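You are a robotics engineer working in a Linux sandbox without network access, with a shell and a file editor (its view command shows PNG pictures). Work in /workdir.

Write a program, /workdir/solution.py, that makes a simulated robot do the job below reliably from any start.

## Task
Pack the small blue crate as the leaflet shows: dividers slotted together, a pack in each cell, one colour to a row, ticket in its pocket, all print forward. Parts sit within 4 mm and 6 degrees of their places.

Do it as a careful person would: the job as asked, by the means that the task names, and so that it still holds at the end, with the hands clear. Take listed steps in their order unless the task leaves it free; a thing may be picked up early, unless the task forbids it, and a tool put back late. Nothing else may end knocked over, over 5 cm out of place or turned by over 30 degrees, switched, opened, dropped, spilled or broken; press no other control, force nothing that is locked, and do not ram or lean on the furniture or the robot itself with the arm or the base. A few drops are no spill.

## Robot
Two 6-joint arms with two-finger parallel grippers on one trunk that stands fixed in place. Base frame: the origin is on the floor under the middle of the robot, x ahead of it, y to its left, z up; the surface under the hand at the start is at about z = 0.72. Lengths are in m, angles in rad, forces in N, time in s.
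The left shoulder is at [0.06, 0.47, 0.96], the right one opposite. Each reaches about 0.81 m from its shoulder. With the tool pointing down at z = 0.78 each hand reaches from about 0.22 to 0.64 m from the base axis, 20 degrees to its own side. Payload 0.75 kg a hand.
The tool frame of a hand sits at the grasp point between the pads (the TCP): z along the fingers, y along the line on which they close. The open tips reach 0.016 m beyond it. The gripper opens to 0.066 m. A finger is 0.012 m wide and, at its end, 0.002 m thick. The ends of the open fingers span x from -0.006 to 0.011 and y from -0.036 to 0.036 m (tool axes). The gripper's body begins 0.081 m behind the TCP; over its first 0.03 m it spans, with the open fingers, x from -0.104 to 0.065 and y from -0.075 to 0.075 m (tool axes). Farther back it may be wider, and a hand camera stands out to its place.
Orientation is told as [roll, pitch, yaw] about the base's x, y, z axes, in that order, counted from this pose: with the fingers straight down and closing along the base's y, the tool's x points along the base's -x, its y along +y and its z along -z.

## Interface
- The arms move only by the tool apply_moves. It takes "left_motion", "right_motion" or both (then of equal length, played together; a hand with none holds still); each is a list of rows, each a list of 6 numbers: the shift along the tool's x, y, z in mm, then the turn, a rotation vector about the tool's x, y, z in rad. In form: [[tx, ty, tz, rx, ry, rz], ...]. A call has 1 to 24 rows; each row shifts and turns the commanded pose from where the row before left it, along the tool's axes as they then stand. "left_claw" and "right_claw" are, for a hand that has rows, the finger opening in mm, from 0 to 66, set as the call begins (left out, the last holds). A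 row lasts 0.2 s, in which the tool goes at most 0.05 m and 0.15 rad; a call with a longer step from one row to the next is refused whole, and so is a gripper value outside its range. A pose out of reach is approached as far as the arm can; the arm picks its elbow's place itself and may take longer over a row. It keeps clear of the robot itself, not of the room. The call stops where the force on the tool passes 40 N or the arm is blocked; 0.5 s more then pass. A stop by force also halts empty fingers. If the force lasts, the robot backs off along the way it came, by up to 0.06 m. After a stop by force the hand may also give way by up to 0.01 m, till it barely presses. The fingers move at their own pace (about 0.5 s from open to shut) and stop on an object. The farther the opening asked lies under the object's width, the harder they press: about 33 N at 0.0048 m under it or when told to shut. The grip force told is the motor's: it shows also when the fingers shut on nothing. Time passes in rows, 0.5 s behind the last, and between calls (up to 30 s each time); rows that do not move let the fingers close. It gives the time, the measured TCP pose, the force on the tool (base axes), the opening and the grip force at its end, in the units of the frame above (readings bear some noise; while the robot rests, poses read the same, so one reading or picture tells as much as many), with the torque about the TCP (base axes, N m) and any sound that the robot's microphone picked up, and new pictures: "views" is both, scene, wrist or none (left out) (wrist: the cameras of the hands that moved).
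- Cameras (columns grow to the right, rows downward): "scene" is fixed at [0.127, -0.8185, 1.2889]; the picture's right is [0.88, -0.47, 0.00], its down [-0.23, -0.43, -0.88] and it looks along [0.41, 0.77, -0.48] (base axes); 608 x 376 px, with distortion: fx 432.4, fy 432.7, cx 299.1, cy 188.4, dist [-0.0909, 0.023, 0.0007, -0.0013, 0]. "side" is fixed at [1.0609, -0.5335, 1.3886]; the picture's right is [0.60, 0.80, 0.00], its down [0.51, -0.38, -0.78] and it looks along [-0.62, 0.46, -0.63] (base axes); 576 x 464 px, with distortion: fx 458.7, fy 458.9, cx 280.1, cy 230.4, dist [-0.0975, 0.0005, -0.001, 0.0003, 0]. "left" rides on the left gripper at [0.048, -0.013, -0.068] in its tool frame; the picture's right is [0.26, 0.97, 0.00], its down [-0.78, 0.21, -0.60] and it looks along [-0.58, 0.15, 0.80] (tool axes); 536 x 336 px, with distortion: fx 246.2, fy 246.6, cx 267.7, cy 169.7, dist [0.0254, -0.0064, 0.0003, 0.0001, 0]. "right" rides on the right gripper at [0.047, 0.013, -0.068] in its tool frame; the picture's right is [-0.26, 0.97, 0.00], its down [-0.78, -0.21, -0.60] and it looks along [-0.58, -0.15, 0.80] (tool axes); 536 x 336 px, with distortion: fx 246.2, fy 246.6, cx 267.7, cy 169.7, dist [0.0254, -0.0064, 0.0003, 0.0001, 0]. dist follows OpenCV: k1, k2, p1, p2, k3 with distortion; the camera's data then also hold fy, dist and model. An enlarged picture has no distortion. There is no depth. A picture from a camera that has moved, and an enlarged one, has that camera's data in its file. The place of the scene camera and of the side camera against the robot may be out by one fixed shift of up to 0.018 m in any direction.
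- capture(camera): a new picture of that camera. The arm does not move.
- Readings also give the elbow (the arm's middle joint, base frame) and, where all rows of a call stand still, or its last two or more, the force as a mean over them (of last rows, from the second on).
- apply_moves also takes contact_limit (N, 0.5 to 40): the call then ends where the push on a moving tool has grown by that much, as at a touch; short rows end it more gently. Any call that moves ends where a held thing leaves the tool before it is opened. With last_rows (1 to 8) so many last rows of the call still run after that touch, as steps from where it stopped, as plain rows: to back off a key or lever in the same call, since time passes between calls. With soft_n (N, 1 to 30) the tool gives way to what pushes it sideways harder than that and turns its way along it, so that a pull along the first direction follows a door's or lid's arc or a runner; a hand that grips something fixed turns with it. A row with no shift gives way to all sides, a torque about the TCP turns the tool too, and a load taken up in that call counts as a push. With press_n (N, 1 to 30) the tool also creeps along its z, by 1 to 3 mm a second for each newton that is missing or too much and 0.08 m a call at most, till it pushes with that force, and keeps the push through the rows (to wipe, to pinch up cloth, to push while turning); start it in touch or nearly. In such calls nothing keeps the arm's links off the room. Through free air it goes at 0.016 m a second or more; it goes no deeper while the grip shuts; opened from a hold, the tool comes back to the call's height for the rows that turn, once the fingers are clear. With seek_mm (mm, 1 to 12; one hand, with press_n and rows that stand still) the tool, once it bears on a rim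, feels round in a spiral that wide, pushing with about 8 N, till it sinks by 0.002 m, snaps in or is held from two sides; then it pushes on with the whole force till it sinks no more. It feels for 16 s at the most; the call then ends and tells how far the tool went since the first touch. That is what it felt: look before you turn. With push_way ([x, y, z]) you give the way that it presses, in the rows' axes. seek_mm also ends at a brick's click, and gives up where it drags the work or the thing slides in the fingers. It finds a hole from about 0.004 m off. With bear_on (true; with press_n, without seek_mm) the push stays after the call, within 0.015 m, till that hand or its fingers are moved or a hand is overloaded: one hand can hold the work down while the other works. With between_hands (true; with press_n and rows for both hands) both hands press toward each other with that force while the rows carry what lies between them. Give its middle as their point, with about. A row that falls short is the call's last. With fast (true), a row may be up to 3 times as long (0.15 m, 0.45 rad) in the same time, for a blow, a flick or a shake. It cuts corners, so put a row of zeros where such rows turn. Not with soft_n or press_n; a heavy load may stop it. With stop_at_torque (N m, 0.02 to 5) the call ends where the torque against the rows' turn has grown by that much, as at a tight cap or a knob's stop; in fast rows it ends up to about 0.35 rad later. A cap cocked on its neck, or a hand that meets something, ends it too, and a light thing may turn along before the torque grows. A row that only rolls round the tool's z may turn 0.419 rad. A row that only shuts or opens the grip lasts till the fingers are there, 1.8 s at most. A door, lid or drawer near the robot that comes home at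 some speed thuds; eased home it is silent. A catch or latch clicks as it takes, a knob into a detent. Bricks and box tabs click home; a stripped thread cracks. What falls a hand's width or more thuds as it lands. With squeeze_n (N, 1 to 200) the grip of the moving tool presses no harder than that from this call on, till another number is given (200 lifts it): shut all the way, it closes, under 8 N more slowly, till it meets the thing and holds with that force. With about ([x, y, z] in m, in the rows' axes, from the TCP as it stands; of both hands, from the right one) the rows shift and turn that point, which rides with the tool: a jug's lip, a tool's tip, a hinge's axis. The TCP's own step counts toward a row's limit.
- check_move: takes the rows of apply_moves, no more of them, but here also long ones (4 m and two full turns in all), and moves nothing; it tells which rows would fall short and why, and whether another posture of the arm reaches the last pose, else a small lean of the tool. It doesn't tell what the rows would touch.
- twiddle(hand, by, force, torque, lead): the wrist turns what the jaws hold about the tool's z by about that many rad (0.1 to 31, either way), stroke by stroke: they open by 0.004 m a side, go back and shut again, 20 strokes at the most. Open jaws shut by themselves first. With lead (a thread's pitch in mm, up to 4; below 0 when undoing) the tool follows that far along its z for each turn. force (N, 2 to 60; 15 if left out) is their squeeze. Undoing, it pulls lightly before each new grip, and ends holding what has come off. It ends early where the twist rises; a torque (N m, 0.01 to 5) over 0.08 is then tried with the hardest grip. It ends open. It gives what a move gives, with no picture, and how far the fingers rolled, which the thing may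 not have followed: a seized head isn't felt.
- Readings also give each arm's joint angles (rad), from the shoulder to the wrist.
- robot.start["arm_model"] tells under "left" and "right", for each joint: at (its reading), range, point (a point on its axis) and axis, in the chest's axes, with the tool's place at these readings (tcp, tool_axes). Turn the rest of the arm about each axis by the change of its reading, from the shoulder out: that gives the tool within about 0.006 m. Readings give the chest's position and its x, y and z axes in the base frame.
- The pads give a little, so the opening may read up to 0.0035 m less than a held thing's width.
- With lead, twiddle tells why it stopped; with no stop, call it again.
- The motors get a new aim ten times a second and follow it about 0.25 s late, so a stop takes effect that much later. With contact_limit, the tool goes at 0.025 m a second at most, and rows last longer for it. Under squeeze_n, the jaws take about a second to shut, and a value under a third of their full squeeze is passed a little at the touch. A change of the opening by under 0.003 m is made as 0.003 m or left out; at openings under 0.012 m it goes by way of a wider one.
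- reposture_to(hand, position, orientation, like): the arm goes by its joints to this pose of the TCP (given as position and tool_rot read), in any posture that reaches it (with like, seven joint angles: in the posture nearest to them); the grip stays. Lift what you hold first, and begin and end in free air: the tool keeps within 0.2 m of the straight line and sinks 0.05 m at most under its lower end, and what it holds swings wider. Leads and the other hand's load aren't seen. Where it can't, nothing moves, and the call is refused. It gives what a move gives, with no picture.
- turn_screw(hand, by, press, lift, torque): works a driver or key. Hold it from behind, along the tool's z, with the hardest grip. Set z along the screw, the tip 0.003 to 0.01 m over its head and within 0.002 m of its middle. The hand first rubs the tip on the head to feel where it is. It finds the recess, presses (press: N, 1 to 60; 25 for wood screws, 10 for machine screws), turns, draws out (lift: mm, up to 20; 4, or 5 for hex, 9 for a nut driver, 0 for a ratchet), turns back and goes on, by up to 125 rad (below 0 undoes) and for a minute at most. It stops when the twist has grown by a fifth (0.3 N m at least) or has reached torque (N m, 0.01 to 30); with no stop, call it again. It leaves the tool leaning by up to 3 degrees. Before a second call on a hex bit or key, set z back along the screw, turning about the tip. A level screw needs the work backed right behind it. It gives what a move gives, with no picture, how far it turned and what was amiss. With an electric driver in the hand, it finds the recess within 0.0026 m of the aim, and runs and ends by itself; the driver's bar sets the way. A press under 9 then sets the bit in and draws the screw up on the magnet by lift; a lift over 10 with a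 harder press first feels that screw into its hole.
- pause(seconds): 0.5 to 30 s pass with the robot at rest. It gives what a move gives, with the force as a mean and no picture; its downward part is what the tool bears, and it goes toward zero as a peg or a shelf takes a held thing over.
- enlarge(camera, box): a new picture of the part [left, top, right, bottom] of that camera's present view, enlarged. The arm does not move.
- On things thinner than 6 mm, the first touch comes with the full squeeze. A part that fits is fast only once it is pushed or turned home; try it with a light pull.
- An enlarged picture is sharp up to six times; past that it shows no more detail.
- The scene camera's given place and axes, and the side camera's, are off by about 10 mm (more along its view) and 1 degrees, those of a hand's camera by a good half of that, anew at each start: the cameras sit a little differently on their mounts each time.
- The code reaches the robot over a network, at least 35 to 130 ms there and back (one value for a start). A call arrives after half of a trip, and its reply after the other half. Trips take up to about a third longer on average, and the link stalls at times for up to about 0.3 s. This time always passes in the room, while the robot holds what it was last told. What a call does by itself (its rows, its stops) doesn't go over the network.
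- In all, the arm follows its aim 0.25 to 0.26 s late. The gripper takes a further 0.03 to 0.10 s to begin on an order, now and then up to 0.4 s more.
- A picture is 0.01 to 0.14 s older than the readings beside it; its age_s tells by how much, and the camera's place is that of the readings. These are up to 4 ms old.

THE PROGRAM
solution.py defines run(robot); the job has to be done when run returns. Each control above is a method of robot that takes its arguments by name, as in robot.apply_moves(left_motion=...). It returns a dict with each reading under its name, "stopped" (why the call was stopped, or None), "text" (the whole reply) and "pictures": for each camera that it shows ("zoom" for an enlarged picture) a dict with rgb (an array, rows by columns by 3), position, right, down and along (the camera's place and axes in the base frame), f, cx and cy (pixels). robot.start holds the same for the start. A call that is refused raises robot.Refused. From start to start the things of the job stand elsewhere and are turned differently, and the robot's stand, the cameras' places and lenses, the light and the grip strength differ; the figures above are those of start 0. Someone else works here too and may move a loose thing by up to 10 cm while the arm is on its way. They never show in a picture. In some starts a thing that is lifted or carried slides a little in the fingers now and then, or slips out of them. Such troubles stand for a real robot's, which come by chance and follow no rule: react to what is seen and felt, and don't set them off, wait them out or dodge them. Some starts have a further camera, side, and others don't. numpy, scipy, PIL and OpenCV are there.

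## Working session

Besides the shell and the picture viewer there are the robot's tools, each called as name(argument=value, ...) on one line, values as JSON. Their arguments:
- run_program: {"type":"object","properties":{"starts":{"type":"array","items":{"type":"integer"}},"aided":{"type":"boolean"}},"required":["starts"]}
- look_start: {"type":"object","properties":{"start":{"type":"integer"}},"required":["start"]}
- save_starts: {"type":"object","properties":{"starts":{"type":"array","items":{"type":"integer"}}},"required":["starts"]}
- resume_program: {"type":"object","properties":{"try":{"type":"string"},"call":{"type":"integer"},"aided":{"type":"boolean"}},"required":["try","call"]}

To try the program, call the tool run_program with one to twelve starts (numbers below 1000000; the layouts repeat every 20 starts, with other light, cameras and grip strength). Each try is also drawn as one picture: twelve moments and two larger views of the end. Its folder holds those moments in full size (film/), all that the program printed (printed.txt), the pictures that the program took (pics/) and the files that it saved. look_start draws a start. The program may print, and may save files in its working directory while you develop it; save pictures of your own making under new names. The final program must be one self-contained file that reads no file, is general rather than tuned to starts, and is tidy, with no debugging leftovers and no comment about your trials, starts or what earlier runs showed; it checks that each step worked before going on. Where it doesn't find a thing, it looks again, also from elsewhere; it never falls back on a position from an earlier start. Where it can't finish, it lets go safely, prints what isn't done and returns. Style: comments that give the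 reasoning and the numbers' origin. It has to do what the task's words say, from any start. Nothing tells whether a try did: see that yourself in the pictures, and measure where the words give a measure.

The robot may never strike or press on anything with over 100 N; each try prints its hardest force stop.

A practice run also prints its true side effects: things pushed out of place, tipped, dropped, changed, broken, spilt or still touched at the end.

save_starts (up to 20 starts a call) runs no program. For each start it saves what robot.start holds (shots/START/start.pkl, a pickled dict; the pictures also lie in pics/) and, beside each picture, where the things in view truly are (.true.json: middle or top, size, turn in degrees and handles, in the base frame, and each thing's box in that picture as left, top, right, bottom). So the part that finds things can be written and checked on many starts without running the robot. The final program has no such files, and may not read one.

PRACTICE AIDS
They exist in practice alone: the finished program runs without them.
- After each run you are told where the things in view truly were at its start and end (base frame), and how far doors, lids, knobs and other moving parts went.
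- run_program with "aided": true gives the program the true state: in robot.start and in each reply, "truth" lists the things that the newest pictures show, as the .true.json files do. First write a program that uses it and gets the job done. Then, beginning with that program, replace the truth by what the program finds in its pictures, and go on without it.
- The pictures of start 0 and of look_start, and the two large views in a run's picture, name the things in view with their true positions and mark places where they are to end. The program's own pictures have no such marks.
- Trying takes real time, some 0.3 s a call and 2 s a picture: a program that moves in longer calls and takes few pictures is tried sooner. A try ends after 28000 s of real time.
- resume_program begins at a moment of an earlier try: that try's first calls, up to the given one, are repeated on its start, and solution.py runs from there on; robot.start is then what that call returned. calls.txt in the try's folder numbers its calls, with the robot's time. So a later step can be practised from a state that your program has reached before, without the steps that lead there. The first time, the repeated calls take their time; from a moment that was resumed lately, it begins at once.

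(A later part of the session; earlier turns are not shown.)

```bash
cd /workdir && cat src/10_geometry.py src/20_arm.py
```

```text
"""Packs the small blue crate: two long and two short dividers, nine packs in three rows, and the ticket.

The parts have a millimetre or two of play, while arms and cameras are several millimetres and degrees from where they
are said to be. So the crate, which has many sharp edges, serves as the yardstick for everything:

1. Each hand views the crate from many postures. That gives the errors of the arms and the cameras.
2. The hands look over the table for the loose parts, the side that their print is on, and bare places.
3. Each part is pinched by its top and lowered by stages, and at each stage it is measured against the crate. Where no
   hand reaches both a part and its place, the crate is slid nearer or a pack is stood on the table for a new grip.
4. A part is measured again once it is let go, and so is the crate's content after each step of the leaflet. What is
   off its place is set right. After a setback the hands are cleared and everything is looked at anew.
"""

import collections
import contextlib
import copy
import functools
import itertools

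import cv2
import numpy as np
from scipy.linalg import block_diag, eigvalsh
from scipy.optimize import least_squares

MM = 0.001
DEG = np.pi / 180


# ---------------------------------------------------------------------------
# Poses: 4 x 4 matrices; a small change of pose is [shift, rotation vector]
# ---------------------------------------------------------------------------

def rotation(vector):
    return cv2.Rodrigues(np.asarray(vector, float).reshape(3, 1))[0]


def rotation_vector(matrix):
    """OpenCV rounds very small turns to none, which would spoil derivatives, so it is used only near a half turn."""
    axis = np.array([matrix[2, 1] - matrix[1, 2], matrix[0, 2] - matrix[2, 0], matrix[1, 0] - matrix[0, 1]]) / 2
    sine, cosine = np.linalg.norm(axis), (np.trace(matrix) - 1) / 2
    if cosine < -0.9:
        return cv2.Rodrigues(np.ascontiguousarray(matrix))[0].ravel()
    return axis if sine < 1e-12 else axis * np.arctan2(sine, cosine) / sine


def frame(position=(0, 0, 0), turn=(0, 0, 0)):
    pose = np.eye(4)
    pose[:3, :3] = turn if np.ndim(turn) == 2 else rotation(turn)
    pose[:3, 3] = position
    return pose


def twist(change):
    return frame(change[:3], change[3:6])


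def untwist(pose):
    return np.r_[pose[:3, 3], rotation_vector(pose[:3, :3])]


def inverse(pose):
    return frame(-pose[:3, :3].T @ pose[:3, 3], pose[:3, :3].T)


def carried(pose):
    """The matrix that takes a small change of this pose into the axes in which the pose is given."""
    axes = pose[:3, :3]
    return np.block([[axes, np.cross(pose[:3, 3], axes.T).T], [np.zeros((3, 3)), axes]])


def apply(pose, points):
    return np.asarray(points) @ pose[:3, :3].T + pose[:3, 3]


def apply_each(poses, points):
    return points @ np.swapaxes(poses[..., :3, :3], -1, -2) + poses[..., None, :3, 3]


def unit(vectors):
    return vectors / (np.linalg.norm(vectors, axis=-1, keepdims=True) + 1e-12)


def yaw_of(pose):
    return np.arctan2(pose[1, 0], pose[0, 0])


def wrap(angle):
    return (angle + np.pi) % (2 * np.pi) - np.pi


def upright(x, y, z, yaw):
    return frame([x, y, z], [0, 0, yaw])


HALF_TURN = np.diag([-1.0, -1, 1, 1])
CORNERS = np.array(list(itertools.product((-1, 1), repeat=3)))


def facing_like(pose, other):
    """Of a pose and its half turn, the one that is nearer to another."""
    return pose if pose[:3, 0] @ other[:3, 0] > 0 else pose @ HALF_TURN


def raised(pose, height):
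    return frame([0, 0, height]) @ pose


# ---------------------------------------------------------------------------
# Arms
# ---------------------------------------------------------------------------

DOWN = np.diag([-1.0, 1, -1, 1])    # the tool's axes with the fingers straight down
JOINTS = [0, 1, 3, 4, 5, 6]         # the third entry of the robot's joint lists is no joint
ROWS_PER_CALL, ROW_SHIFT, ROW_TURN = 24, 0.049, 0.148       # just inside the robot's limits
FAST, SLOW, CREEP = 40 * MM, 12 * MM, 3 * MM                # length of a row
USUAL_MISS = np.repeat([3 * MM, 0.01], 3)                   # a move that ends farther off has met something

# How far an arm may differ from its readings (one standard deviation): the joints' zeros (rad), their give under
# the hand's weight (rad for a metre of lever), the camera's seat on the hand and the arm's on the trunk (m, rad).
ARM_DOUBT = np.array([[0.04] * 6, [0.08] * 6, [0.006] * 3 + [0.008] * 3, [0.002] * 3 + [0.004] * 3])


class Trouble(Exception):
    """A step did not work."""


class Stopped(Trouble):
    """The robot cut a move short."""


class Missing(Trouble):
    """A thing is not where it was last seen."""


class Link:
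    """The robot and its newest readings."""

    def __init__(self, robot):
        self.robot, self.readings = robot, dict(robot.start)

    def call(self, name, **arguments):
        try:
            reply = getattr(self.robot, name)(**arguments)
        except self.robot.Refused as refusal:
            raise Trouble(f"the robot refused {name}: {refusal}") from refusal
        self.readings.update(reply)
        return reply


def told_pose(picture):
    left, _, right = np.linalg.svd(np.column_stack([picture["right"], picture["down"], picture["along"]]))
    return frame(picture["position"], left @ right)


class Arm:
    """One arm: its kinematics, its calibration, and moves that allow for the friction of its joints.

    Angles are those of a right arm; the left one counts its waist and its two rolls the other way round.
    """

    def __init__(self, link, side):
        start = link.robot.start
        model = start["arm_model"][side]
        points, axes = np.array(model["point"]), np.array(model["axis"])
        upper = points[3] - points[1]
        self.link, self.side = link, side
        self.shoulder = points[1] + start["chest position"]
        self.outward = np.sign(self.shoulder[1])
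        self.upper, self.fore = np.linalg.norm(upper), np.linalg.norm(points[5] - points[3])
        self.hand = np.linalg.norm(model["tcp"] - points[5])
        self.crank = np.arctan2(np.cross([0, 0, 1], upper) @ axes[1], upper[2]) - model["at"][1]
        signs = np.where([1, 0, 0, 1, 0, 1], -self.outward, 1)
        self.limits = np.sort(np.array(model["range"])[JOINTS] * signs[:, None]) + [0.05, -0.05]    # room for leads
        # A nearly straight elbow or wrist can't be steered, and a forearm rolled on its back would swing round.
        self.limits[2, 0], self.limits[3], self.limits[4, 0] = self.crank + 0.26, (-1.5, 1.5), 0.25
        self.mount = inverse(self.read_pose()) @ told_pose(start["pictures"][side])
        # The hands are sent straight down at the start; what is read beyond that is sag.
        self.command = frame(start[side + "_position"], np.round(self.read_pose()[:3, :3]))
        self.errors = np.zeros_like(ARM_DOUBT)
        self.lead_errors = np.zeros((2, 6))
        self.opening_asked = round(self.opening() / MM)

    def links(self, q):
        """The poses of the upper arm and the forearm at these joint angles, each with its z toward the hand."""
        upper = frame(self.shoulder, [0, 0, q[0]]) @ frame(turn=[0, q[1] + self.crank, 0])
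        return upper, upper @ frame([0, 0, self.upper], [0, q[2] - self.crank, 0])

    def forward(self, q):
        """The tool's pose at these joint angles, as the motors reckon it."""
        wrist = rotation([0, 0, q[3]]) @ rotation([0, q[4], 0]) @ rotation([0, 0, q[5]])
        return self.links(q)[1] @ frame([0, 0, self.fore] + self.hand * wrist[:, 2], wrist)

    def backward(self, poses):
        """The joint angles for one such pose or an array of them; the arm is straight where they are too far."""
        reach = poses[..., :3, 3] - self.hand * poses[..., :3, 2] - self.shoulder
        span = np.clip(np.linalg.norm(reach, axis=-1), 0.05, self.upper + self.fore - 1e-6)
        heading, slope = np.arctan2(reach[..., 1], reach[..., 0]), np.arccos(unit(reach)[..., 2])
        upper = slope - np.arccos((self.upper ** 2 + span ** 2 - self.fore ** 2) / (2 * self.upper * span))
        fore = slope + np.arccos((self.fore ** 2 + span ** 2 - self.upper ** 2) / (2 * self.fore * span))
        x, y, z = (poses[..., row, :3] for row in range(3))
        cos, sin = np.cos(heading)[..., None], np.sin(heading)[..., None]
        x, y = cos * x + sin * y, cos * y - sin * x
        cos, sin = np.cos(fore)[..., None], np.sin(fore)[..., None]
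        x, z = cos * x - sin * z, cos * z + sin * x
        return np.stack([heading, upper - self.crank, fore - upper + self.crank, np.arctan2(y[..., 2], x[..., 2]),
                         np.arccos(np.clip(z[..., 2], -1, 1)), np.arctan2(z[..., 1], -z[..., 0])], -1)

    def levers(self, q):
        """The lever of the hand's weight about each joint; the weight acts about 0.08 m beyond the wrist."""
        fore = q[1] + q[2]
        ahead = 0.08 * (np.sin(fore) * np.cos(q[4]) + np.cos(fore) * np.sin(q[4]) * np.cos(q[3]))
        elbow = self.fore * np.sin(fore) + ahead
        return np.array([0, self.upper * np.sin(q[1] + self.crank) + elbow, elbow,
                         -0.08 * np.sin(fore) * np.sin(q[4]) * np.sin(q[3]),
                         0.08 * (np.cos(fore) * np.sin(q[4]) + np.sin(fore) * np.cos(q[4]) * np.cos(q[3])), 0])

    def seat(self, errors):
        return frame(self.shoulder) @ twist(errors[3]) @ frame(-self.shoulder)

    def tool_at(self, q, errors):
        return self.seat(errors) @ self.forward(q + errors[0] + errors[1] * self.levers(q))

    def camera_at(self, q, errors):
        return self.tool_at(q, errors) @ self.mount @ twist(errors[2])

    def angles_for(self, pose):
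        """The readings at which the tool truly has this pose."""
        q = self.backward(inverse(self.seat(self.errors)) @ pose) - self.errors[0]
        return q - self.errors[1] * self.levers(q - self.errors[1] * self.levers(q))

    def attainable(self, q):
        """These joint angles, or an array of them, kept within the joints' ends."""
        # Where the elbow can't straighten enough, shoulder and wrist make up for it: the arm then just falls short.
        return np.clip(q + np.maximum(self.limits[2, 0] - q[..., 2:3], 0) * [0, -0.5, 1, 0, -0.5, 0], *self.limits.T)

    def held_high(self, pose, load):
        """The pose, raised by as much as a joint at its end would tip the load (points in the tool's axes) down."""
        lowest = apply(pose, load)[:, 2].min()
        for _ in range(4):      # rising bends the wrist further, so each round makes good only about two thirds
            reached = self.tool_at(self.attainable(self.angles_for(pose)), self.errors)
            pose = raised(pose, np.clip(lowest - apply(reached, load)[:, 2].min(), 0, 0.02))
        return pose

    def room(self, poses):
        """How far (rad) the joint nearest to its end is from it at these true poses."""
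        stretched = self.levers([0, 0.6, 0.8, 0, 1.7, 0])       # reach runs out in about this posture
        q = self.backward(inverse(self.seat(self.errors)) @ poses) - self.errors[0] - self.errors[1] * stretched
        # The last roll needs the least room, as no correction asks much of it.
        return (np.minimum(q - self.limits[:, 0], self.limits[:, 1] - q) * [1, 1, 1, 1, 1, 2.5]).min(-1)

    def read_pose(self):
        roll, pitch, yaw = self.link.readings[self.side + "_tool_rot"]
        turn = rotation([0, 0, yaw]) @ rotation([0, pitch, 0]) @ rotation([roll, 0, 0])
        return frame(self.link.readings[self.side + "_position"], turn) @ DOWN

    def angles(self):
        return self.backward(self.read_pose())

    def tool(self):
        return self.tool_at(self.angles(), self.errors)

    def camera(self):
        return self.camera_at(self.angles(), self.errors)

    def opening(self):
        return self.link.readings[self.side + "_grip_width"]

    def looking(self, eye, target, yaw):
        """The tool's pose, near this yaw, with the camera at the eye and the target in view above the fingers."""
        # The fingers fill the picture's lower third; the middle of the rest is 0.24 focal lengths above its centre.
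        ray = rotation([0, 0, yaw]) @ DOWN[:3, :3] @ self.mount[:3, :3] @ unit(np.array([0, -0.24, 1]))
        sight = unit(target - eye)
        turn = rotation(unit(np.cross(ray, sight)) * np.arccos(np.clip(ray @ sight, -1, 1)))
        turn = turn @ rotation([0, 0, yaw]) @ DOWN[:3, :3]
        return frame(eye - turn @ self.mount[:3, 3], turn)

    def lead(self, q, direction):
        """How far the command has to be ahead of joints that move up (1) or down (-1), or hold still (0).

        The figures come from stepping each joint to and fro; the shoulder's grow with the arm's lever.
        What they miss is learnt from every move.
        """
        lever = self.levers(q)[1]
        sag = np.array([0, -0.045 * (lever - 0.3), 0, 0, -0.008, 0])
        friction = np.array([0.003, 0.009 + 0.025 * lever, 0.006, 0.003, 0.005, 0.003])
        up = (1 + direction) / 2
        return sag + friction * direction + (1 - up) * self.lead_errors[0] + up * self.lead_errors[1]

    def send(self, commands, opening=None):
        """Take the commanded pose through these poses."""
        rows, poses = [], [self.command]
        for goal in commands:
            change = untwist(inverse(poses[-1]) @ goal)
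            count = int(max(np.linalg.norm(change[:3]) / ROW_SHIFT, np.linalg.norm(change[3:]) / ROW_TURN)) + 1
            for to_go in range(count, 0, -1):
                change = untwist(inverse(poses[-1]) @ goal) / to_go
                rows.append([*map(float, change[:3] / MM), *map(float, change[3:])])
                poses.append(poses[-1] @ twist(change))
        claw = {} if opening is None else {self.side + "_claw": opening}
        for first in range(0, len(rows), ROWS_PER_CALL):
            some = rows[first:first + ROWS_PER_CALL]
            reply = self.link.call("apply_moves", **{self.side + "_motion": some}, **claw)
            self.command = poses[first + len(some)]
            if reply["stopped"] or "out of reach" in reply["text"]:
                self.command = self.read_pose()
                raise Stopped(f"the {self.side} arm was stopped: {reply['stopped'] or 'out of reach'}")

    def follow(self, path):
        """Take the joints through these angles, and leave them at rest in the middle of their friction."""
        last, direction, commands = self.angles(), np.zeros(6), []
        path = self.attainable(np.unwrap([last, *path], axis=0)[1:])
        for q in path:
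            moving = abs(q - last) > 0.0007         # under this, the readings' own steps decide
            direction, last = np.where(moving, np.sign(q - last), direction), np.where(moving, q, last)
            commands.append(self.forward(q + self.lead(q, direction)))
        # Four still rows are three times the arm's lag.
        self.send(commands + commands[-1:] * 4 + [self.forward(path[-1] + self.lead(path[-1], np.zeros(6)))])
        # A miss comes from the leads or from the command, which drifts as its rows add up; each takes a tenth of it.
        miss = np.clip(path[-1] - self.angles(), -0.01, 0.01)
        self.lead_errors += 0.1 * miss * [direction < 0, direction > 0] - 0.01 * self.lead_errors
        miss = np.clip(untwist(inverse(self.forward(path[-1])) @ self.read_pose()), -USUAL_MISS, USUAL_MISS)
        self.command = self.command @ twist(0.1 * miss)

    def slide(self, *goals, row=SLOW):
        """Move the tool straight to one true pose after the other."""
        path = []
        for start, goal in zip([self.tool(), *goals], goals):
            change = untwist(inverse(start) @ goal)
            count = int(max(np.linalg.norm(change[:3]), np.linalg.norm(change[3:]) * ROW_SHIFT / ROW_TURN) / row) + 1
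            path += [self.angles_for(start @ twist(change * k / count)) for k in range(1, count + 1)]
        self.follow(path)

    def settle(self, pose, grip, points, play):
        """A move ends a millimetre or two off; correct it until these points of a held thing are within the play."""
        goal, trim = pose @ grip, np.zeros(6)
        for _ in range(6):
            miss = apply(inverse(pose) @ self.tool() @ inverse(grip), points) - points
            # A hand that stays much too high rests on something, and correcting would only press on that.
            if (abs(miss) < play).all() or miss[..., 2].min() > 3 * USUAL_MISS[2]:
                return
            # About half of a miss comes again in the next move.
            trim = np.clip(0.7 * trim + 0.4 * untwist(inverse(self.tool()) @ goal), -USUAL_MISS, USUAL_MISS)
            self.slide(goal @ twist(trim))

    def travel(self, goal, load=None):
        """Move the wrist straight across, and turn the tool about the vertical the way that its roll allows."""
        start = self.tool()
        if abs(goal - start).max() < 0.02:
            return
        whole = goal[:3, :3] @ start[:3, :3].T
        waist, *_, roll = self.angles_for(goal) - self.angles()
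        yaw = waist - roll + wrap(np.arctan2(whole[1, 0] - whole[0, 1], whole[0, 0] + whole[1, 1]) - waist + roll)
        lean = rotation_vector(rotation([0, 0, -yaw]) @ whole)
        first, last = (apply(pose, [0, 0, -self.hand]) for pose in (start, goal))
        turning = np.hypot(yaw, np.linalg.norm(lean))
        count = int(max(np.linalg.norm(last - first), turning * ROW_SHIFT / ROW_TURN) / FAST) + 1
        path = []
        for part in np.arange(1, count + 1) / count:
            turn = rotation([0, 0, yaw * part]) @ rotation(lean * part) @ start[:3, :3]
            pose = frame(first + (last - first) * part + self.hand * turn[:, 2], turn)
            path.append(self.angles_for(pose if load is None else self.held_high(pose, load)))
        self.follow(path)

    def set_fingers(self, opening):
        """Ask for an opening (mm); tells whether the fingers have got there."""
        if opening != self.opening_asked or abs(self.opening() / MM - opening) > 3:
            self.opening_asked = opening
            self.send([self.command] * 4, opening)
        return abs(self.opening() / MM - opening) < 3
```

```bash
cd /workdir && cat src/80_hands.py src/90_job.py
```

```text
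# ---------------------------------------------------------------------------
# Handling: every move toward a thing is steered by a fresh measurement
# ---------------------------------------------------------------------------

BACKED_OFF = frame([0.018, 0, -0.06])   # from here a hand's camera sees what lies before its fingers
DRAWN_BACK = frame([0, 0, -0.035])      # and here the fingertips are just clear of what they held

# Openings (mm): the widest that fits between the cards in their stand, one that frees a pack's header and bag, and
# one that frees a card and still fits between the ticket and the packs.
GAPE, PACK_FREED, CARD_FREED = 26, 24, 14


class Hand:
    """An arm at work, while the other one stands off and watches.

    Of the part that it holds it knows the grip that was meant, the grip as last seen, and where it was taken from.
    """

    def __init__(self, bench, arm):
        self.bench, self.eyes, self.arm = bench, bench.eyes, arm
        self.other, = (other for other in self.eyes.arms.values() if other is not arm)
        self.part = self.meant = self.grip = self.origin = None

    def holds(self):
        # Shut on the thinnest part, the fingers read a good millimetre.
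        return self.part is not None and self.arm.opening() > 0.5 * MM

    def has_entered(self):
        """Whether the part's foot is below all ledges of the crate, where its grooves, cell or pocket guide it."""
        pose = self.arm.tool() @ inverse(self.grip)
        return self.bench.holds(pose) and apply(pose, self.part.kind.foot)[:, 2].max() < TABLE + 0.061

    def make_room(self, start, goal, elsewhere=False):
        """Send the other hand off to its side, to where it sees a sheet at the goal least edge-on."""
        other, target, merits, poses = self.other, apply(self.bench.crate, [0, 0, 0.18]), [], []
        # Either hand, with its wrist, may lean about 0.2 m toward the other.
        aside = max(0.45, *(other.outward * np.array([start[1, 3], goal[1, 3], target[1]]) + [0.42, 0.42, 0.5]))
        for ahead in (0.36, 0.42, 0.3, 0.48, 0.54):
            eye = np.array([ahead, other.outward * aside, 1.1])
            poses.append(other.looking(eye, target, np.arctan2(*(target - eye)[1::-1])))
            merits.append(2 * is_aloft(other, poses[-1]) + min(abs(unit(eye - goal[:3, 3]) @ goal[:3, 1]), 0.4)
                          + (elsewhere and abs(ahead - other.camera()[0, 3]) > 0.09))
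        other.travel(poses[np.argmax(merits)])
        other.set_fingers(66)

    def views_of(self, part):
        """Pictures of a part and the crate from all cameras, each placed anew by the crate in its picture."""
        bench = self.bench
        points = np.r_[apply(bench.crate, CRATE.corners), apply(part.pose, part.kind.shape.corners)]
        views = [self.eyes.look(self.arm.side)]
        views += [self.eyes.look(camera, points) for camera in (self.other.side, *self.eyes.fixed)]
        if not bench.track_crate(views):
            raise Missing("the crate has been moved")
        return views

    def measure_standing(self, part):
        """Measure the part before the fingers: in the crate with all cameras, elsewhere with the hand's own.

        That one sees it edge-on, where it may blend with what lies behind it. Then the hand looks from a little to
        either side; as that gives chance more room, the match has to be better.
        """
        start = self.arm.tool()
        for aside, share in ((0, FAIR), (0.025, GOOD), (-0.025, GOOD)):
            if aside:
                self.arm.slide(start @ frame([0, aside * self.arm.outward, -0.02]))
            views = self.views_of(part) if self.bench.holds(part.pose) else [self.eyes.look(self.arm.side)]
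            for doubt in (3, 6):
                found = fit_standing(views, part.kind, part.pose, self.bench.solids(part), doubt)
                if found.share > share and found.count > 11:        # half of the ticket's top edge
                    part.pose = found.pose
                    return
        raise Missing(f"a {part.kind.name} is not where it was")

    def note_grip(self, tool):
        """The pads keep a part square between them, so it can only have slid and turned in their plane."""
        slip = untwist(inverse(tool) @ self.part.pose @ self.meant) * [1, 0, 1, 0, 1, 0]
        self.grip = self.meant @ inverse(twist(slip))

    def measure_held(self):
        """Measure where the part truly is, and with that how it sits in the fingers."""
        arm, part = self.arm, self.part
        if not self.holds():
            raise Missing(f"a {part.kind.name} is not in the fingers")
        part.pose = arm.tool() @ inverse(self.grip)
        views = self.views_of(part)
        tool = views[0].pose @ inverse(arm.camera()) @ arm.tool()
        found = fit_held(views, part.kind, tool @ inverse(self.grip), apply(self.grip, [0, 0, PINCH]),
                         self.bench.solids(part))
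        # The wrong divider would match along its top and foot, but next to nothing at its ends.
        if found.share < FAIR or found.count < 15 or found.least_share < 0.06:
            raise Trouble(f"a {part.kind.name} can't be made out in the fingers")
        part.pose = found.pose
        self.note_grip(tool)

    def take(self, part, grip):
        """Look at the part from close by, pinch it, and check that it is between the fingers."""
        arm = self.arm
        arm.set_fingers(GAPE)
        arm.travel(aloft(arm, part.pose, grip))
        arm.slide(part.pose @ grip @ BACKED_OFF)
        self.measure_standing(part)
        arm.slide(part.pose @ grip @ DRAWN_BACK, part.pose @ grip)
        arm.settle(part.pose, grip, apply(grip, [0, 0, PINCH]), np.array([2, 1.2, 2.5]) * MM)
        arm.set_fingers(0)
        self.part, self.meant = part, grip
        self.note_grip(arm.tool())
        self.origin = arm.tool() @ inverse(self.grip)
        if not self.holds():
            raise Missing(f"the fingers missed a {part.kind.name}")

    def lift_over(self, goal):
        """Draw the part straight up until it is free, then take it at carrying height to above another pose."""
        arm, grip = self.arm, self.grip
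        pose = arm.tool() @ inverse(grip)
        clear = raised(pose, max(HOVER - apply(pose, self.part.kind.foot)[:, 2].min(), 0))
        arm.slide(clear @ grip, aloft(arm, upright(*pose[:3, 3], yaw_of(pose)), grip))
        arm.travel(aloft(arm, goal, grip), apply(inverse(grip), self.part.kind.solid.corners))

    def bring(self, place, stages):
        """Carry the part to a place, given in the crate's frame, and lower it there."""
        self.lift_over(self.bench.crate @ place)
        self.lower(place, stages, 0)

    def short_of_neighbours(self, goal, grip):
        """The goal, raised until the fingers clear what is packed.

        A part that has slid can bring them down on its neighbour or wedge them in a slot; then it is let go sooner.
        """
        for other in self.bench.packed():
            points = apply(other.pose, other.kind.shape.edges[:, :3])
            while touches(points, [(fingers(3), self.bench.crate @ goal @ grip)], 2 * MM).any():
                goal = raised(goal, MM)
        return goal

    def lower(self, place, stages, stage):
        """Lower the part by stages. It goes on only where it is seen to be in line, and back where it has caught."""
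        arm, bench, kind = self.arm, self.bench, self.part.kind
        self.measure_held()
        for _ in range(len(stages) + 12):       # going back costs two rounds, so this allows for six catches
            height, play = np.split(np.multiply(stages[stage], MM), [1])
            grip = inverse(self.part.pose) @ arm.tool()
            goal = self.short_of_neighbours(raised(place, height[0] - place[2, 3]), grip)
            tool = bench.crate @ goal @ grip
            if arm.room(tool) < -0.05:
                raise Trouble(f"a {kind.name} has slid so that its place is out of reach")
            # The part is brought into line first, within 2 cm of sinking, and then goes straight down.
            arm.slide(raised(tool, max(arm.tool()[2, 3] - tool[2, 3] - 0.02, 0)), tool, row=CREEP if stage else SLOW)
            arm.settle(bench.crate @ goal, grip, kind.foot, 0.8 * play)
            self.measure_held()
            miss = apply(inverse(bench.crate @ goal) @ self.part.pose, kind.foot) - kind.foot
            if miss[:, 2].max() > play[2] + MM:
                stage = max(stage - 1, 0)
            elif (miss < play).all() and (-miss < play)[:, :2].all():
                if stage == len(stages) - 1:
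                    return
                stage += 1
        raise Trouble(f"a {kind.name} does not go in")

    def release(self, opening):
        """Open the fingers. Jammed in a divider's slot they would take it along, so then they rise and try again."""
        arm, start = self.arm, self.arm.tool()
        for height in (6, 12, 18, 0):
            if arm.set_fingers(opening):
                self.part = None
                return
            arm.set_fingers(0)
            arm.slide(raised(start, height * MM), row=CREEP)
        raise Trouble(f"the {arm.side} hand does not open")

    def let_go(self, place):
        """Release the part, which sinks the last millimetres to its place, and see how it stands."""
        arm, part = self.arm, self.part
        self.release(PACK_FREED if part.kind.is_pack else CARD_FREED)
        part.pose = raised(part.pose, TABLE + place[2, 3] - part.pose[2, 3])
        arm.slide(arm.tool() @ DRAWN_BACK, arm.tool() @ BACKED_OFF)
        arm.set_fingers(GAPE)
        self.measure_standing(part)
        arm.slide(aloft(arm, part.pose, self.meant), row=FAST)

    def put_back(self, origin):
        """Stand the part where it was taken from. The same readings mean the same place, so this needs no camera."""
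        arm, grip = self.arm, self.grip
        self.lift_over(origin)
        for aside in (0, 2 * MM, -2 * MM, 0):
            pose = origin @ frame([0, aside, 0])
            arm.slide(raised(pose, 0.03) @ grip)
            arm.settle(raised(pose, 0.03), grip, self.part.kind.foot, np.array([3, 1, 4]) * MM)
            arm.slide(pose @ grip, row=CREEP)
            # A card that misses its slot stays 20 mm high, on top of the stand.
            if (arm.tool() @ inverse(grip))[2, 3] < pose[2, 3] + 8 * MM:
                break
        self.part.pose = origin

    def set_down(self):
        """Lower the part straight down until it stands on something, which shows as the hand staying behind."""
        arm, start = self.arm, self.arm.tool()
        with contextlib.suppress(Stopped):
            for depth in np.arange(0, (start @ inverse(self.grip))[2, 3] - TABLE, 5 * MM):
                arm.slide(raised(start, -depth), row=CREEP)
                if arm.tool()[2, 3] > start[2, 3] - depth + 4 * MM:
                    break
        self.part.pose = arm.tool() @ inverse(self.grip)

    def withdraw(self):
        """After any trouble: let go of what is held, and rise clear of everything. Putting back is tried only once."""
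        arm, origin, self.origin = self.arm, self.origin, None
        if self.holds() and (origin is None or self.has_entered()):
            self.set_down()
        elif self.holds():
            self.put_back(origin)
        if arm.opening() < CARD_FREED * MM:
            self.release(CARD_FREED)
        self.part = None
        if arm.tool()[2, 3] < ALOFT - 0.01:
            clear = arm.tool() @ DRAWN_BACK
            arm.slide(clear, raised(clear, ALOFT + 0.025 - clear[2, 3]))

    def slide_crate(self, grip, place):
        """Pinch the crate's rim and slide it over the table, looking at it before and after."""
        arm, bench = self.arm, self.bench
        goal, cameras = bench.crate @ place, (*self.eyes.arms, *self.eyes.fixed)
        self.make_room(bench.crate @ grip, goal @ grip)
        arm.set_fingers(30)
        arm.travel(aloft(arm, bench.crate, grip))
        arm.slide(raised(bench.crate, 0.06) @ grip)
        if not bench.track_crate([self.eyes.look(camera) for camera in cameras]):
            raise Missing("the crate has been moved")
        arm.slide(raised(bench.crate, 0.04) @ grip, bench.crate @ grip)
        arm.set_fingers(0)
        if arm.opening() < 4 * MM:      # on the rim they read over 6 mm
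            raise Missing("the fingers missed the crate's rim")
        arm.slide(goal @ grip, row=CREEP)
        bench.set_crate(arm.tool() @ inverse(grip))
        arm.slide(arm.tool())       # takes the pull off, so that the hand doesn't spring when it opens
        arm.set_fingers(30)
        arm.slide(raised(bench.crate, 0.06) @ grip, aloft(arm, bench.crate, grip))
        bench.track_crate([self.eyes.look(camera) for camera in cameras])


# ---------------------------------------------------------------------------
# The job
# ---------------------------------------------------------------------------

MOST_SETBACKS = 8               # what fails that often will not come right
MOST_STEPS = 40                 # there are 14 parts; the rest is for corrections
ONTO_TABLE = [(2, 4, 4, 3)]     # on the bare table nothing can catch, so one stage will do


class Job:
    """The leaflet's steps in their order, each checked before the next."""

    def __init__(self, robot):
        link = Link(robot)
        self.arms = {side: Arm(link, side) for side in ("right", "left")}
        self.eyes = Eyes(link, self.arms)
        self.bench = Bench(self.eyes)
        self.hands = {arm: Hand(self.bench, arm) for arm in self.arms.values()}
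        self.planner, self.steps = None, 0

    def clear_hands(self):
        for hand in self.hands.values():
            hand.withdraw()

    def take_stock(self):
        """Find the crate, what is in it, and what is still to go in."""
        bench = self.bench
        if bench.crate is None:
            bench.crate, bench.earlier = self.eyes.calibrate(bench.random)
            self.planner = Planner(bench, self.arms)
        if any(bench.holds(part.pose) for part in bench.parts):
            bench.inspect()
        if bench.unfinished():
            bench.survey()

    def carry(self, part, leg, stages):
        """Take a part over one leg of its route; one that is nearly there is only shifted."""
        bench, hand, place = self.bench, self.hands[leg.arm], leg.place
        hand.make_room(part.pose, bench.crate @ place)
        hand.take(part, leg.grip)
        try:
            if abs(apply(part.pose, part.kind.foot) - apply(bench.crate @ place, part.kind.foot)).max() < 0.012:
                hand.lower(place, stages, len(stages) - 1)
            else:
                hand.bring(place, stages)
        except Trouble:
            # Still held and its home still in reach: try once more from the top, watched from another side.
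            goal = bench.crate @ place
            in_reach = bench.holds(goal) and leg.arm.room(raised(goal, 0.09) @ hand.grip) > 0.05
            if not (hand.holds() and in_reach) or hand.has_entered():
                raise
            hand.make_room(part.pose, goal, elsewhere=True)
            hand.bring(place, stages)
        hand.let_go(place)

    def step(self):
        """Take the next step of the leaflet, or set a part right."""
        bench, kind = self.bench, self.bench.unfinished()[0]
        if not bench.loose(kind):
            raise Missing(f"no {kind.name} is left standing")
        self.steps += 1
        route = self.planner.next_route(kind, ROOM_NOW)
        # The crate is best slid while it is empty; later only where nothing else helps.
        slide = None if route and bench.packed() else self.planner.crate_slide()
        if slide:
            self.hands[slide.arm].slide_crate(slide.grip, slide.place)
        elif route:
            for leg in route.legs:
                self.carry(route.part, leg, kind.stages if leg is route.legs[-1] else ONTO_TABLE)
            route.part.tries += 1
            bench.judge(route.part)
            if not bench.vacant(kind):
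                bench.inspect()
        else:
            raise Trouble(f"no hand can take a {kind.name} to its place")

    def pack(self):
        """After any setback the hands are cleared and everything is looked at anew."""
        for _ in range(MOST_SETBACKS):
            try:
                self.clear_hands()
                self.take_stock()
                while self.bench.unfinished() and self.steps < MOST_STEPS:
                    self.step()
                return
            except (Trouble, ValueError, cv2.error) as trouble:     # the last two: pictures that give nothing to fit
                print(f"Setback: {trouble}.")

    def stand_down(self):
        try:
            self.clear_hands()
            for arm in self.arms.values():
                self.eyes.park(arm)
        except Trouble as trouble:
            print(f"The hands may not be clear: {trouble}.")
        left = [f"{len(self.bench.vacant(kind))} x {kind.name}" for kind in self.bench.unfinished()]
        print(f"Not done. Not in place: {', '.join(left)}." if left else "The crate is packed.")


def run(robot):
    job = Job(robot)
    try:
        job.pack()
    finally:
        job.stand_down()
```

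```bash
cd /workdir && cat src/40_things.py; cat exp/debug.py; cat exp/inject5.py; cat tools/z18.py; cat mk.sh
```

```text
# ---------------------------------------------------------------------------
# The things of the job; sizes in mm, measured on enlarged pictures of them
# ---------------------------------------------------------------------------

TABLE = 0.72
BOTH = (-1, 1)


def colour_test(hues, saturations):
    """A test whether the hue (degrees) and the saturation of colours lie between these bounds."""
    def test(colours):
        red, green, blue = np.moveaxis(colours, -1, 0)
        hue = np.arctan2(np.sqrt(3) * (green - blue), 2 * red - green - blue) / DEG
        saturation = 1 - colours.min(-1) / np.maximum(colours.max(-1), 1)
        return (hue >= hues[0]) & (hue <= hues[1]) & (saturation >= saturations[0]) & (saturation <= saturations[1])
    return test


def is_blue(colours):
    """The crate has two to four times as much blue as red; half as much again is more than a colour cast gives."""
    return colours[..., 2] - colours[..., 0] > 0.2 * (colours[..., 2] + colours[..., 0]) + 6


def is_cardboard(colours):
    """Brown; a green cast or glare turns it yellow, but then it is also much paler than the table's yellow cloth."""
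    return colour_test((15, 44), (0.2, 1))(colours) | colour_test((15, 62), (0.12, 0.5))(colours)


def edge_test(is_own, stands_out):
    """A test whether colours could lie inside and outside an edge of a thing.

    An edge is an outline or else a crease; it is free where no part of the thing lies behind it. A thing stands
    out if little round it has its colour. Along a crease the top face is the brighter one, by a seventh at least.
    """
    def test(inside, outside, outline, free):
        beyond = is_own(outside)
        return is_own(inside) & np.where(
            outline, ~(beyond & free & stands_out), beyond & (inside.sum(-1) > 1.15 * outside.sum(-1)))
    return test


def is_paper_edge(inside, outside, outline, free):
    """Paper has no colour to tell it from the floor and the bags, but it is brighter."""
    is_grey = colour_test((-180, 180), (0, 0.33))
    return is_grey(inside) & ~is_robot(inside) & (
        (outline & ~is_grey(outside)) | (inside.sum(-1) > 1.15 * outside.sum(-1)))


def crate_boxes():
    """The crate's origin is under its middle, x along it, and the pocket (its front) faces -y."""
    boxes = [box((-138, 138), (-76.5, 76.5), (0, 6)), box((-42.4, 42.4), (-80, -85), (26, 82)),
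             box((-40, 40), (-93.4, -90.4), (30, 62), 1)]
    for side in BOTH:
        long_wall, short_wall = (side * 76.5, side * 80), (side * 138, side * 141.5)
        for band in ((0, 18), (41, 47), (70, 82)):
            boxes += [box((-141.5, 141.5), long_wall, band), box(short_wall, (-76.5, 76.5), band)]
        boxes += [box((k * 13.9 - 2.75, k * 13.9 + 2.75), long_wall, (18, 70)) for k in range(-10, 11)]
        boxes += [box(short_wall, (k * 15.5 - 2.75, k * 15.5 + 2.75), (18, 70)) for k in range(-5, 6)]
        boxes += [box((-146, 146), (side * 76.5, side * 84.5), (79.5, 88), 0.9),
                  box((side * 138, side * 146), (-84.5, 84.5), (79.5, 88), 0.9),
                  box((side * 36.5, side * 40), (-84.5, -93.4), (30, 71), 1)]
        for groove, rib in itertools.product(BOTH, BOTH):
            boxes += [box((groove * 46 + rib * 2.3, groove * 46 + rib * 5.3), (side * 76.5, side * 71.5), (5, 66), 1),
                      box((side * 138, side * 133), (groove * 25.5 + rib * 2.3, groove * 25.5 + rib * 5.3), (5, 66), 1)]
    return boxes


CRATE = Shape(crate_boxes(), edge_test(is_blue, True))
CRATE_HULL = Shape([box((-146, 146), (-84.5, 84.5), (79.5, 88), 0.9), box((-141.5, 141.5), (-80, 80), (0, 81))],
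                   CRATE.is_own, creased=False)
CRATE_WALLS = Shape([box((-146, 146), (side * 76.5, side * 84.5), (0, 88)) for side in BOTH]
                    + [box((side * 138, side * 146), (-84.5, 84.5), (0, 88)) for side in BOTH]
                    + [box((x * 40.7, x * 51.3), (y * 71.5, y * 76.5), (0, 66)) for x in BOTH for y in BOTH]
                    + [box((x * 133, x * 138), (y * 20.2, y * 30.8), (0, 66)) for x in BOTH for y in BOTH]
                    + [box((-40, 40), (-93.4, -84.5), (30, 71))])
CRATE_LINES = [(TABLE + height * MM, quarter, halves[quarter % 2] * MM, 2 * halves[1 - quarter % 2] * MM)
               for height, halves in ((88, (146, 84.5)), (0, (141.5, 80))) for quarter in range(4)]


def slotted(half, slot, whole, split):
    """The boxes of a divider: one level is whole, the other is split by two slots."""
    tabs = (-half, -slot - 2), (2 - slot, slot - 2), (slot + 2, half)
    return [box((-half, half), (-1.5, 1.5), whole)] + [box(tab, (-1.5, 1.5), split) for tab in tabs]


class Kind:
    """A kind of part. Its origin is under its middle, x along it, and its print faces -y.

    shape is what the cameras measure, pinched is that in the fingers, and solid is all of it. bite is how far below
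    its top it is held, lettering the height of its largest print, and lean by how many degrees it may stand aslant.

    On its way in it stops at stages: the height of its foot, and how far out that may be along, across and upward.
    They lie just above and just below the ledges on which it could catch (the rim at 88 mm, the dividers at 76, the
    grooves at 66, the pocket at 71 and 62), so that a catch is too light to turn it in the fingers.
    """

    is_pack = False

    def __init__(self, name, boxes, is_own, bite, homes, stages, lettering=0, lean=0.3):
        self.name, self.bite, self.stages, self.lettering, self.lean = name, bite * MM, stages, lettering * MM, lean
        self.shape = self.pinched = self.solid = Shape(boxes, is_own, 3, 3)
        self.half, self.half_thickness, self.height = self.shape.boxes[:, 3:6].max(0)
        self.foot = np.array([[side * self.half, 0, 0] for side in BOTH])
        self.homes = [upright(x * MM, y * MM, z * MM, yaw * DEG) for x, y, z, yaw in homes]

    def ways_round(self, home):
        """The dividers bear no print, so either way round will do for them."""
        return [home, home @ HALF_TURN] if self in DIVIDERS else [home]


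class PackKind(Kind):
    """The clear bag shows no steady edges, so a pack is measured by its header card, which the fingers flatten."""

    is_pack = True

    def __init__(self, name, is_own, row):
        header, flattened = (box((-43.3, 43.3), (-half, half), (109, 136), half / 2) for half in (3, 1.8))
        super().__init__(name, [header], edge_test(is_own, False), 18, [(x, row, 6, 0) for x in (0, -92, 92)],
                         [(93, 2.5, 2, 4), (62, 5, 5, 5), (9.5, 1.8, 1.8, 2.5)], lettering=116.5)
        self.pinched = Shape([flattened], self.shape.is_own, 3, 3)
        self.solid = Shape([header, box((-38, 38), (-21, 21), (0, 70)), box((-39, 39), (-12, 12), (70, 92))])


# The hues are read off the pictures and widened for the cameras' colour casts. The homes (x, y, z, yaw) are those of
# the leaflet: cells of 92 x 51 mm on a floor 6 mm thick, green at the back, red at the front.
CARDBOARD = edge_test(is_cardboard, False)
LONG = Kind("long divider", slotted(137, 46, (0, 35), (35, 70)), CARDBOARD, 22, [(0, y, 6, 0) for y in (-25.5, 25.5)],
            [(94, 1.2, 3, 4), (82, 3, 3, 3.5), (71, 4, 1.2, 3), (60, 4, 2, 3.5), (48, 5, 5, 5), (4, 16, 5, 5)])
SHORT = Kind("short divider", slotted(75.5, 25.5, (35, 70), (0, 35)), CARDBOARD, 18, [(x, 0, 6, 90) for x in (-46, 46)],
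             [(94, 1.2, 2, 4), (82, 2, 1.3, 3.5), (70, 3, 1.3, 3.5), (56, 5, 5, 5), (4, 16, 5, 5)])
GREEN = PackKind("green pack", colour_test((75, 170), (0.12, 1)), 51)
YELLOW = PackKind("yellow pack", colour_test((36, 70), (0.2, 1)), 0)
RED = PackKind("red pack", colour_test((-20, 22), (0.25, 1)), -51)
TICKET = Kind("ticket", [box((-34, 34), (-1, 1), (0, 72))], is_paper_edge, 14, [(0, -87.4, 40, 0)],
              [(94, 2.5, 1.5, 4), (77, 1.6, 2, 4), (66, 3, 1.2, 3), (55, 3, 3, 4), (42, 2, 2, 2.5)],
              lettering=44.5, lean=2)
DIVIDERS, PRINTED = [LONG, SHORT], [GREEN, YELLOW, RED, TICKET]
KINDS = DIVIDERS + PRINTED      # in the leaflet's order

# The robot's limbs, from its description and as the cameras show them. A hand with its fingers a little open, in the
# tool's axes: the fingers in three steps, rail, camera, drive, wrist.
HAND = Shape([box((-3, 10), (-9, 9), (-8, 16)), box((-10, 15), (-19, 19), (-36, -8)),
              box((-22, 24), (-30, 30), (-78, -36)), box((-20, 24), (-76, 76), (-100, -78)),
              box((46, 68), (-26, 26), (-100, -68)), box((-114, -20), (-23, 23), (-125, -96)),
              box((-35, 46), (-35, 35), (-230, -100))], spacing=12)
UPPER_ARM = Shape([box((-40, 20), (-25, 25), (0, 120)), box((-64, -10), (-13, 13), (120, 250)),
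                   box((-85, 20), (-30, 30), (250, 325))], spacing=400)
FOREARM = Shape([box((-22, 22), (-32, 32), (0, 50)), box((-13, 13), (-13, 13), (50, 140)),
                 box((-24, 24), (-30, 30), (140, 320))], spacing=400)


@functools.cache
def fingers(opening):
    """The two fingers at an opening (mm), as their own camera sees them: they widen from the tips to the rail."""
    return Shape([box((-4 - 0.17 * back, 10 + 0.2 * back), (side * opening / 2, side * (opening / 2 + 0.45 * back)),
                      (16 - back, 26 - back)) for back in range(10, 90, 10) for side in BOTH], spacing=100)


import pickle, time, traceback
DBG=dict(calls=[],fits=[],views={},ev=[]); _n=[0]
def _sh(M): v=untwist(M); return ' '.join('%.1f'%x for x in np.r_[v[:3]*1000,np.degrees(v[3:])])
def _name(s):
    for k,v in globals().items():
        if v is s: return k
        if getattr(v,'shape',None) is s: return k+'.shape'
        if getattr(v,'pinched',None) is s: return k+'.pinched'
        if getattr(v,'solid',None) is s: return k+'.solid'
LOG=[]
def say(*a): LOG.append(' '.join(map(str,('[%d]'%_n[0],*a))))
def _wrap(owner,name):
    def deco(f):
        old=owner[name] if isinstance(owner,dict) else getattr(owner,name)
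        new=lambda *a,**k:f(old,*a,**k)
        if isinstance(owner,dict): owner[name]=new
        else: setattr(owner,name,new)
    return deco
@_wrap(Link,'call')
def _(old,s,name,**k):
    r=old(s,name,**k); _n[0]+=1
    DBG['calls'].append((_n[0],name,k,{a:b for a,b in r.items() if a!='pictures'}))
    if r.get('stopped'): say('STOPPED',r['stopped'])
    for l in r['text'].split('\n'):
        if 'sound' in l or 'heard' in l: say('SOUND',l)
    return r
@_wrap(View,'__init__')
def _(old,s,camera,picture,pose):
    old(s,camera,picture,pose); s.n=_n[0]; s.key=(0,camera)
@_wrap(Eyes,'look')
def _(old,s,camera,*a,**k):
    v=old(s,camera,*a,**k); v.key=(_n[0],'zoom' if DBG['calls'][-1][1]=='enlarge' else camera); DBG['views'][v.key]=(camera,v.pose.copy(),{h:a.tool() for h,a in s.arms.items()}); return v
@_wrap(globals(),'fit')
def _(old,views,shape,pose,spread,reaches,others=()):
    F=old(views,shape,pose,spread,reaches,others)
    DBG['fits'].append(dict(n=_n[0],views=[(v.key,v.camera,v.pose.copy(),[],v.spread) for v in views],shape=_name(shape),pose=pose,spread=spread,reaches=reaches,others=[(_name(s),p) for s,p in others],out=F.pose,share=F.share,count=F.count))
    return F
def dump(): pickle.dump(DBG,open('dbg.pkl','wb'))
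@_wrap(Link,'__init__')
def _(old,s,robot):
    old(s,robot); DBG['start']={a:b for a,b in robot.start.items() if a!='pictures'}; DBG['cams']=list(robot.start['pictures'])
def _last():
    f=DBG['last']; return '%.2f %.2f/%d'%(f.share,f.least_share,f.count)
def _keep(old,*a):
    DBG['last']=F=old(*a); return F
_wrap(globals(),'fit_standing')(_keep); _wrap(globals(),'fit_held')(_keep)
def dump(): DBG.pop('last',None); pickle.dump(DBG,open('dbg.pkl','wb'))
def _tinit(s,*a): Exception.__init__(s,*a); say('TROUBLE',*a)
Trouble.__init__=_tinit
@_wrap(Hand,'measure_standing')
def _(old,s,part):
    p=part.pose
    try: old(s,part)
    finally: say('   stands',_sh(inverse(p)@part.pose),_last())
@_wrap(Hand,'lower')
def _(old,s,place,*a):
    s._place=place; return old(s,place,*a)
@_wrap(Hand,'measure_held')
def _(old,s):
    try: old(s)
    finally: say('   held',_sh(inverse(raised(s.bench.crate@s._place,-s._place[2,3]))@s.part.pose),'| grip',_sh(inverse(s.meant)@s.grip),_last(),DBG.get('note'),'room %.2f'%s.arm.room(s.arm.tool()))
@_wrap(Bench,'track_crate')
def _(old,s,views):
    k=len(DBG['fits'])
    try: return old(s,views)
    finally:
        F=DBG['fits'][k:]; DBG['note']=' '.join('%.2f/%d'%(f['share'],f['count']) for f in F[:len(views)])
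        if len(F)>len(views): say('CRATE LOST',DBG['note'],_sh(s.crate))
@_wrap(Bench,'judge')
def _(old,s,part):
    h=s.nearest_home(part); old(s,part); m=frame([0,0,part.kind.height/2])
    say('   judged',part.kind.name,'ok' if part.home is not None else 'OFF',_sh(inverse((facing_like(s.crate@h,part.pose) if part.kind in DIVIDERS else s.crate@h)@m)@part.pose@m),_last())
@_wrap(Bench,'find_print')
def _(old,s,part,views):
    old(s,part,views); say('   print',part.kind.name,'%.2f'%print_evidence(views,part,s.solids(part)))
@_wrap(Bench,'inspect')
def _(old,s):
    k=len(s.parts); say('inspect'); old(s)
    if len(s.parts)<k: say('TROUBLE parts gone',k-len(s.parts))
@_wrap(Eyes,'place_fixed')
def _(old,s,view,crate):
    k=len(DBG['fits']); old(s,view,crate); say('fixed',view.camera,view.camera in s.fixed,'%.2f'%max(f['share'] for f in DBG['fits'][k:] if f['shape']=='CRATE'),len(DBG['fits'])-k)
@_wrap(Job,'carry')
def _(old,s,part,leg,stages):
    say(part.kind.name,leg.arm.side,'from',_sh(part.pose),'to',_sh(leg.place),'grip',_sh(leg.grip)); old(s,part,leg,stages)
@_wrap(Hand,'slide_crate')
def _(old,s,grip,place):
    say('shift',s.arm.side,_sh(s.bench.crate),'->',_sh(s.bench.crate@place),_sh(grip)); old(s,grip,place); say('   now',_sh(s.bench.crate))
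# a packed green pack is really turned, unknown to the job; later a packed yellow one is "not recognised" once
_H=set()
@_wrap(Job,'step')
def _(old,s):
    B=s.bench
    if B.unfinished()[0] is RED and 'turn' not in _H:
        _H.add('turn'); p=[p for p in B.packed() if p.kind is GREEN][_n[0]%3]; home,pose=p.home,p.pose; p.home=None
        leg=s.planner.next_route(GREEN,ROOM_NOW).legs[-1]; h=s.hands[leg.arm]; a=(11 if _n[0]%2 else -11)*DEG
        h.make_room(pose,pose); h.take(p,leg.grip); p.pose=p.pose@upright(0,0,0,a); leg.arm.slide(raised(p.pose,2*MM)@h.grip,row=CREEP); h.let_go(home)
        say('TROUBLE INJECT turned',_sh(inverse(B.crate@home)@p.pose)); p.home,p.pose=home,pose
    old(s)
@_wrap(Bench,'fit_at_home')
def _(old,s,views,part):
    F=old(s,views,part)
    if part.kind is YELLOW and not s.vacant(TICKET) and 'lost' not in _H: _H.add('lost'); say('TROUBLE INJECT lost'); F=F._replace(share=.3)
    DBG['last']=F; return F
from lib import *
old=fit_standing; got=[]
def fit_standing(*a):
    F=old(*a); got.append(F); return F
import lib; lib.fit_standing=fit_standing
for d in sorted(glob.glob('/workdir/runs/'+sys.argv[1]+'*')):
    R=Run(d.split('/')[-1]); S=R.D['states'][0]; C=S['crate']; vs={}
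    for f in R.fits:
        if f['n']<=S['n'] and f['reaches'][0]==12.5:
            for v in f['views']: vs[v[0]]=v
    views=[R.view(*v) for v in sorted(vs.values(),key=lambda v:v[0])[:8]]; T=truth_in(R,C); sol=[(CRATE_HULL,C),(CRATE_WALLS,C)]; o=[]
    for K in KINDS[:4]:
        got.clear(); ps=find_parts(views,K,len(K.homes),C[:2,3],sol,.5); sol+=[(K.solid,p.pose) for p in ps]
        err=lambda p:min(np.linalg.norm((t-p)[:2,3]) for k,t in T if k is K)/MM; sc=lambda f:f.share**2*f.count
        tr=[sc(f) for f in got if any(f.pose is p.pose for p in ps)]; ph=[sc(f) for f in got if min(np.linalg.norm((t-f.pose)[:2,3]) for k,t in T)>.1 and f.share>.5 and f.count>70]
        if K is not GREEN: o.append('%d e%.0f %.0f>%.0f'%(len(ps),max([err(p.pose) for p in ps],default=0),min(tr,default=0),max(ph,default=0)))
    D=[]
    for f in [f for f in R.fits if f['n']>S['n'] and f['shape'].split('.')[0] in('LONG','SHORT','YELLOW') and f['share']>.5][::5]:
        V,F=R.refit(f); K=eval(f['shape'].split('.')[0]); D.append((abs(apply(F.pose,K.foot)-apply(f['out'],K.foot)).max()/MM,F.share-f['share']))
    D=np.array(D); print(R.start,' | '.join(o),'| moved max %.1f, share %+.2f'%(D[:,0].max(),D[:,1].mean()),flush=True)
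cd /workdir; cat src/*.py exp/debug.py exp/main.py > solution.py; python -m pyflakes solution.py 2>/dev/null | grep -v redefinition; python -m py_compile solution.py
```

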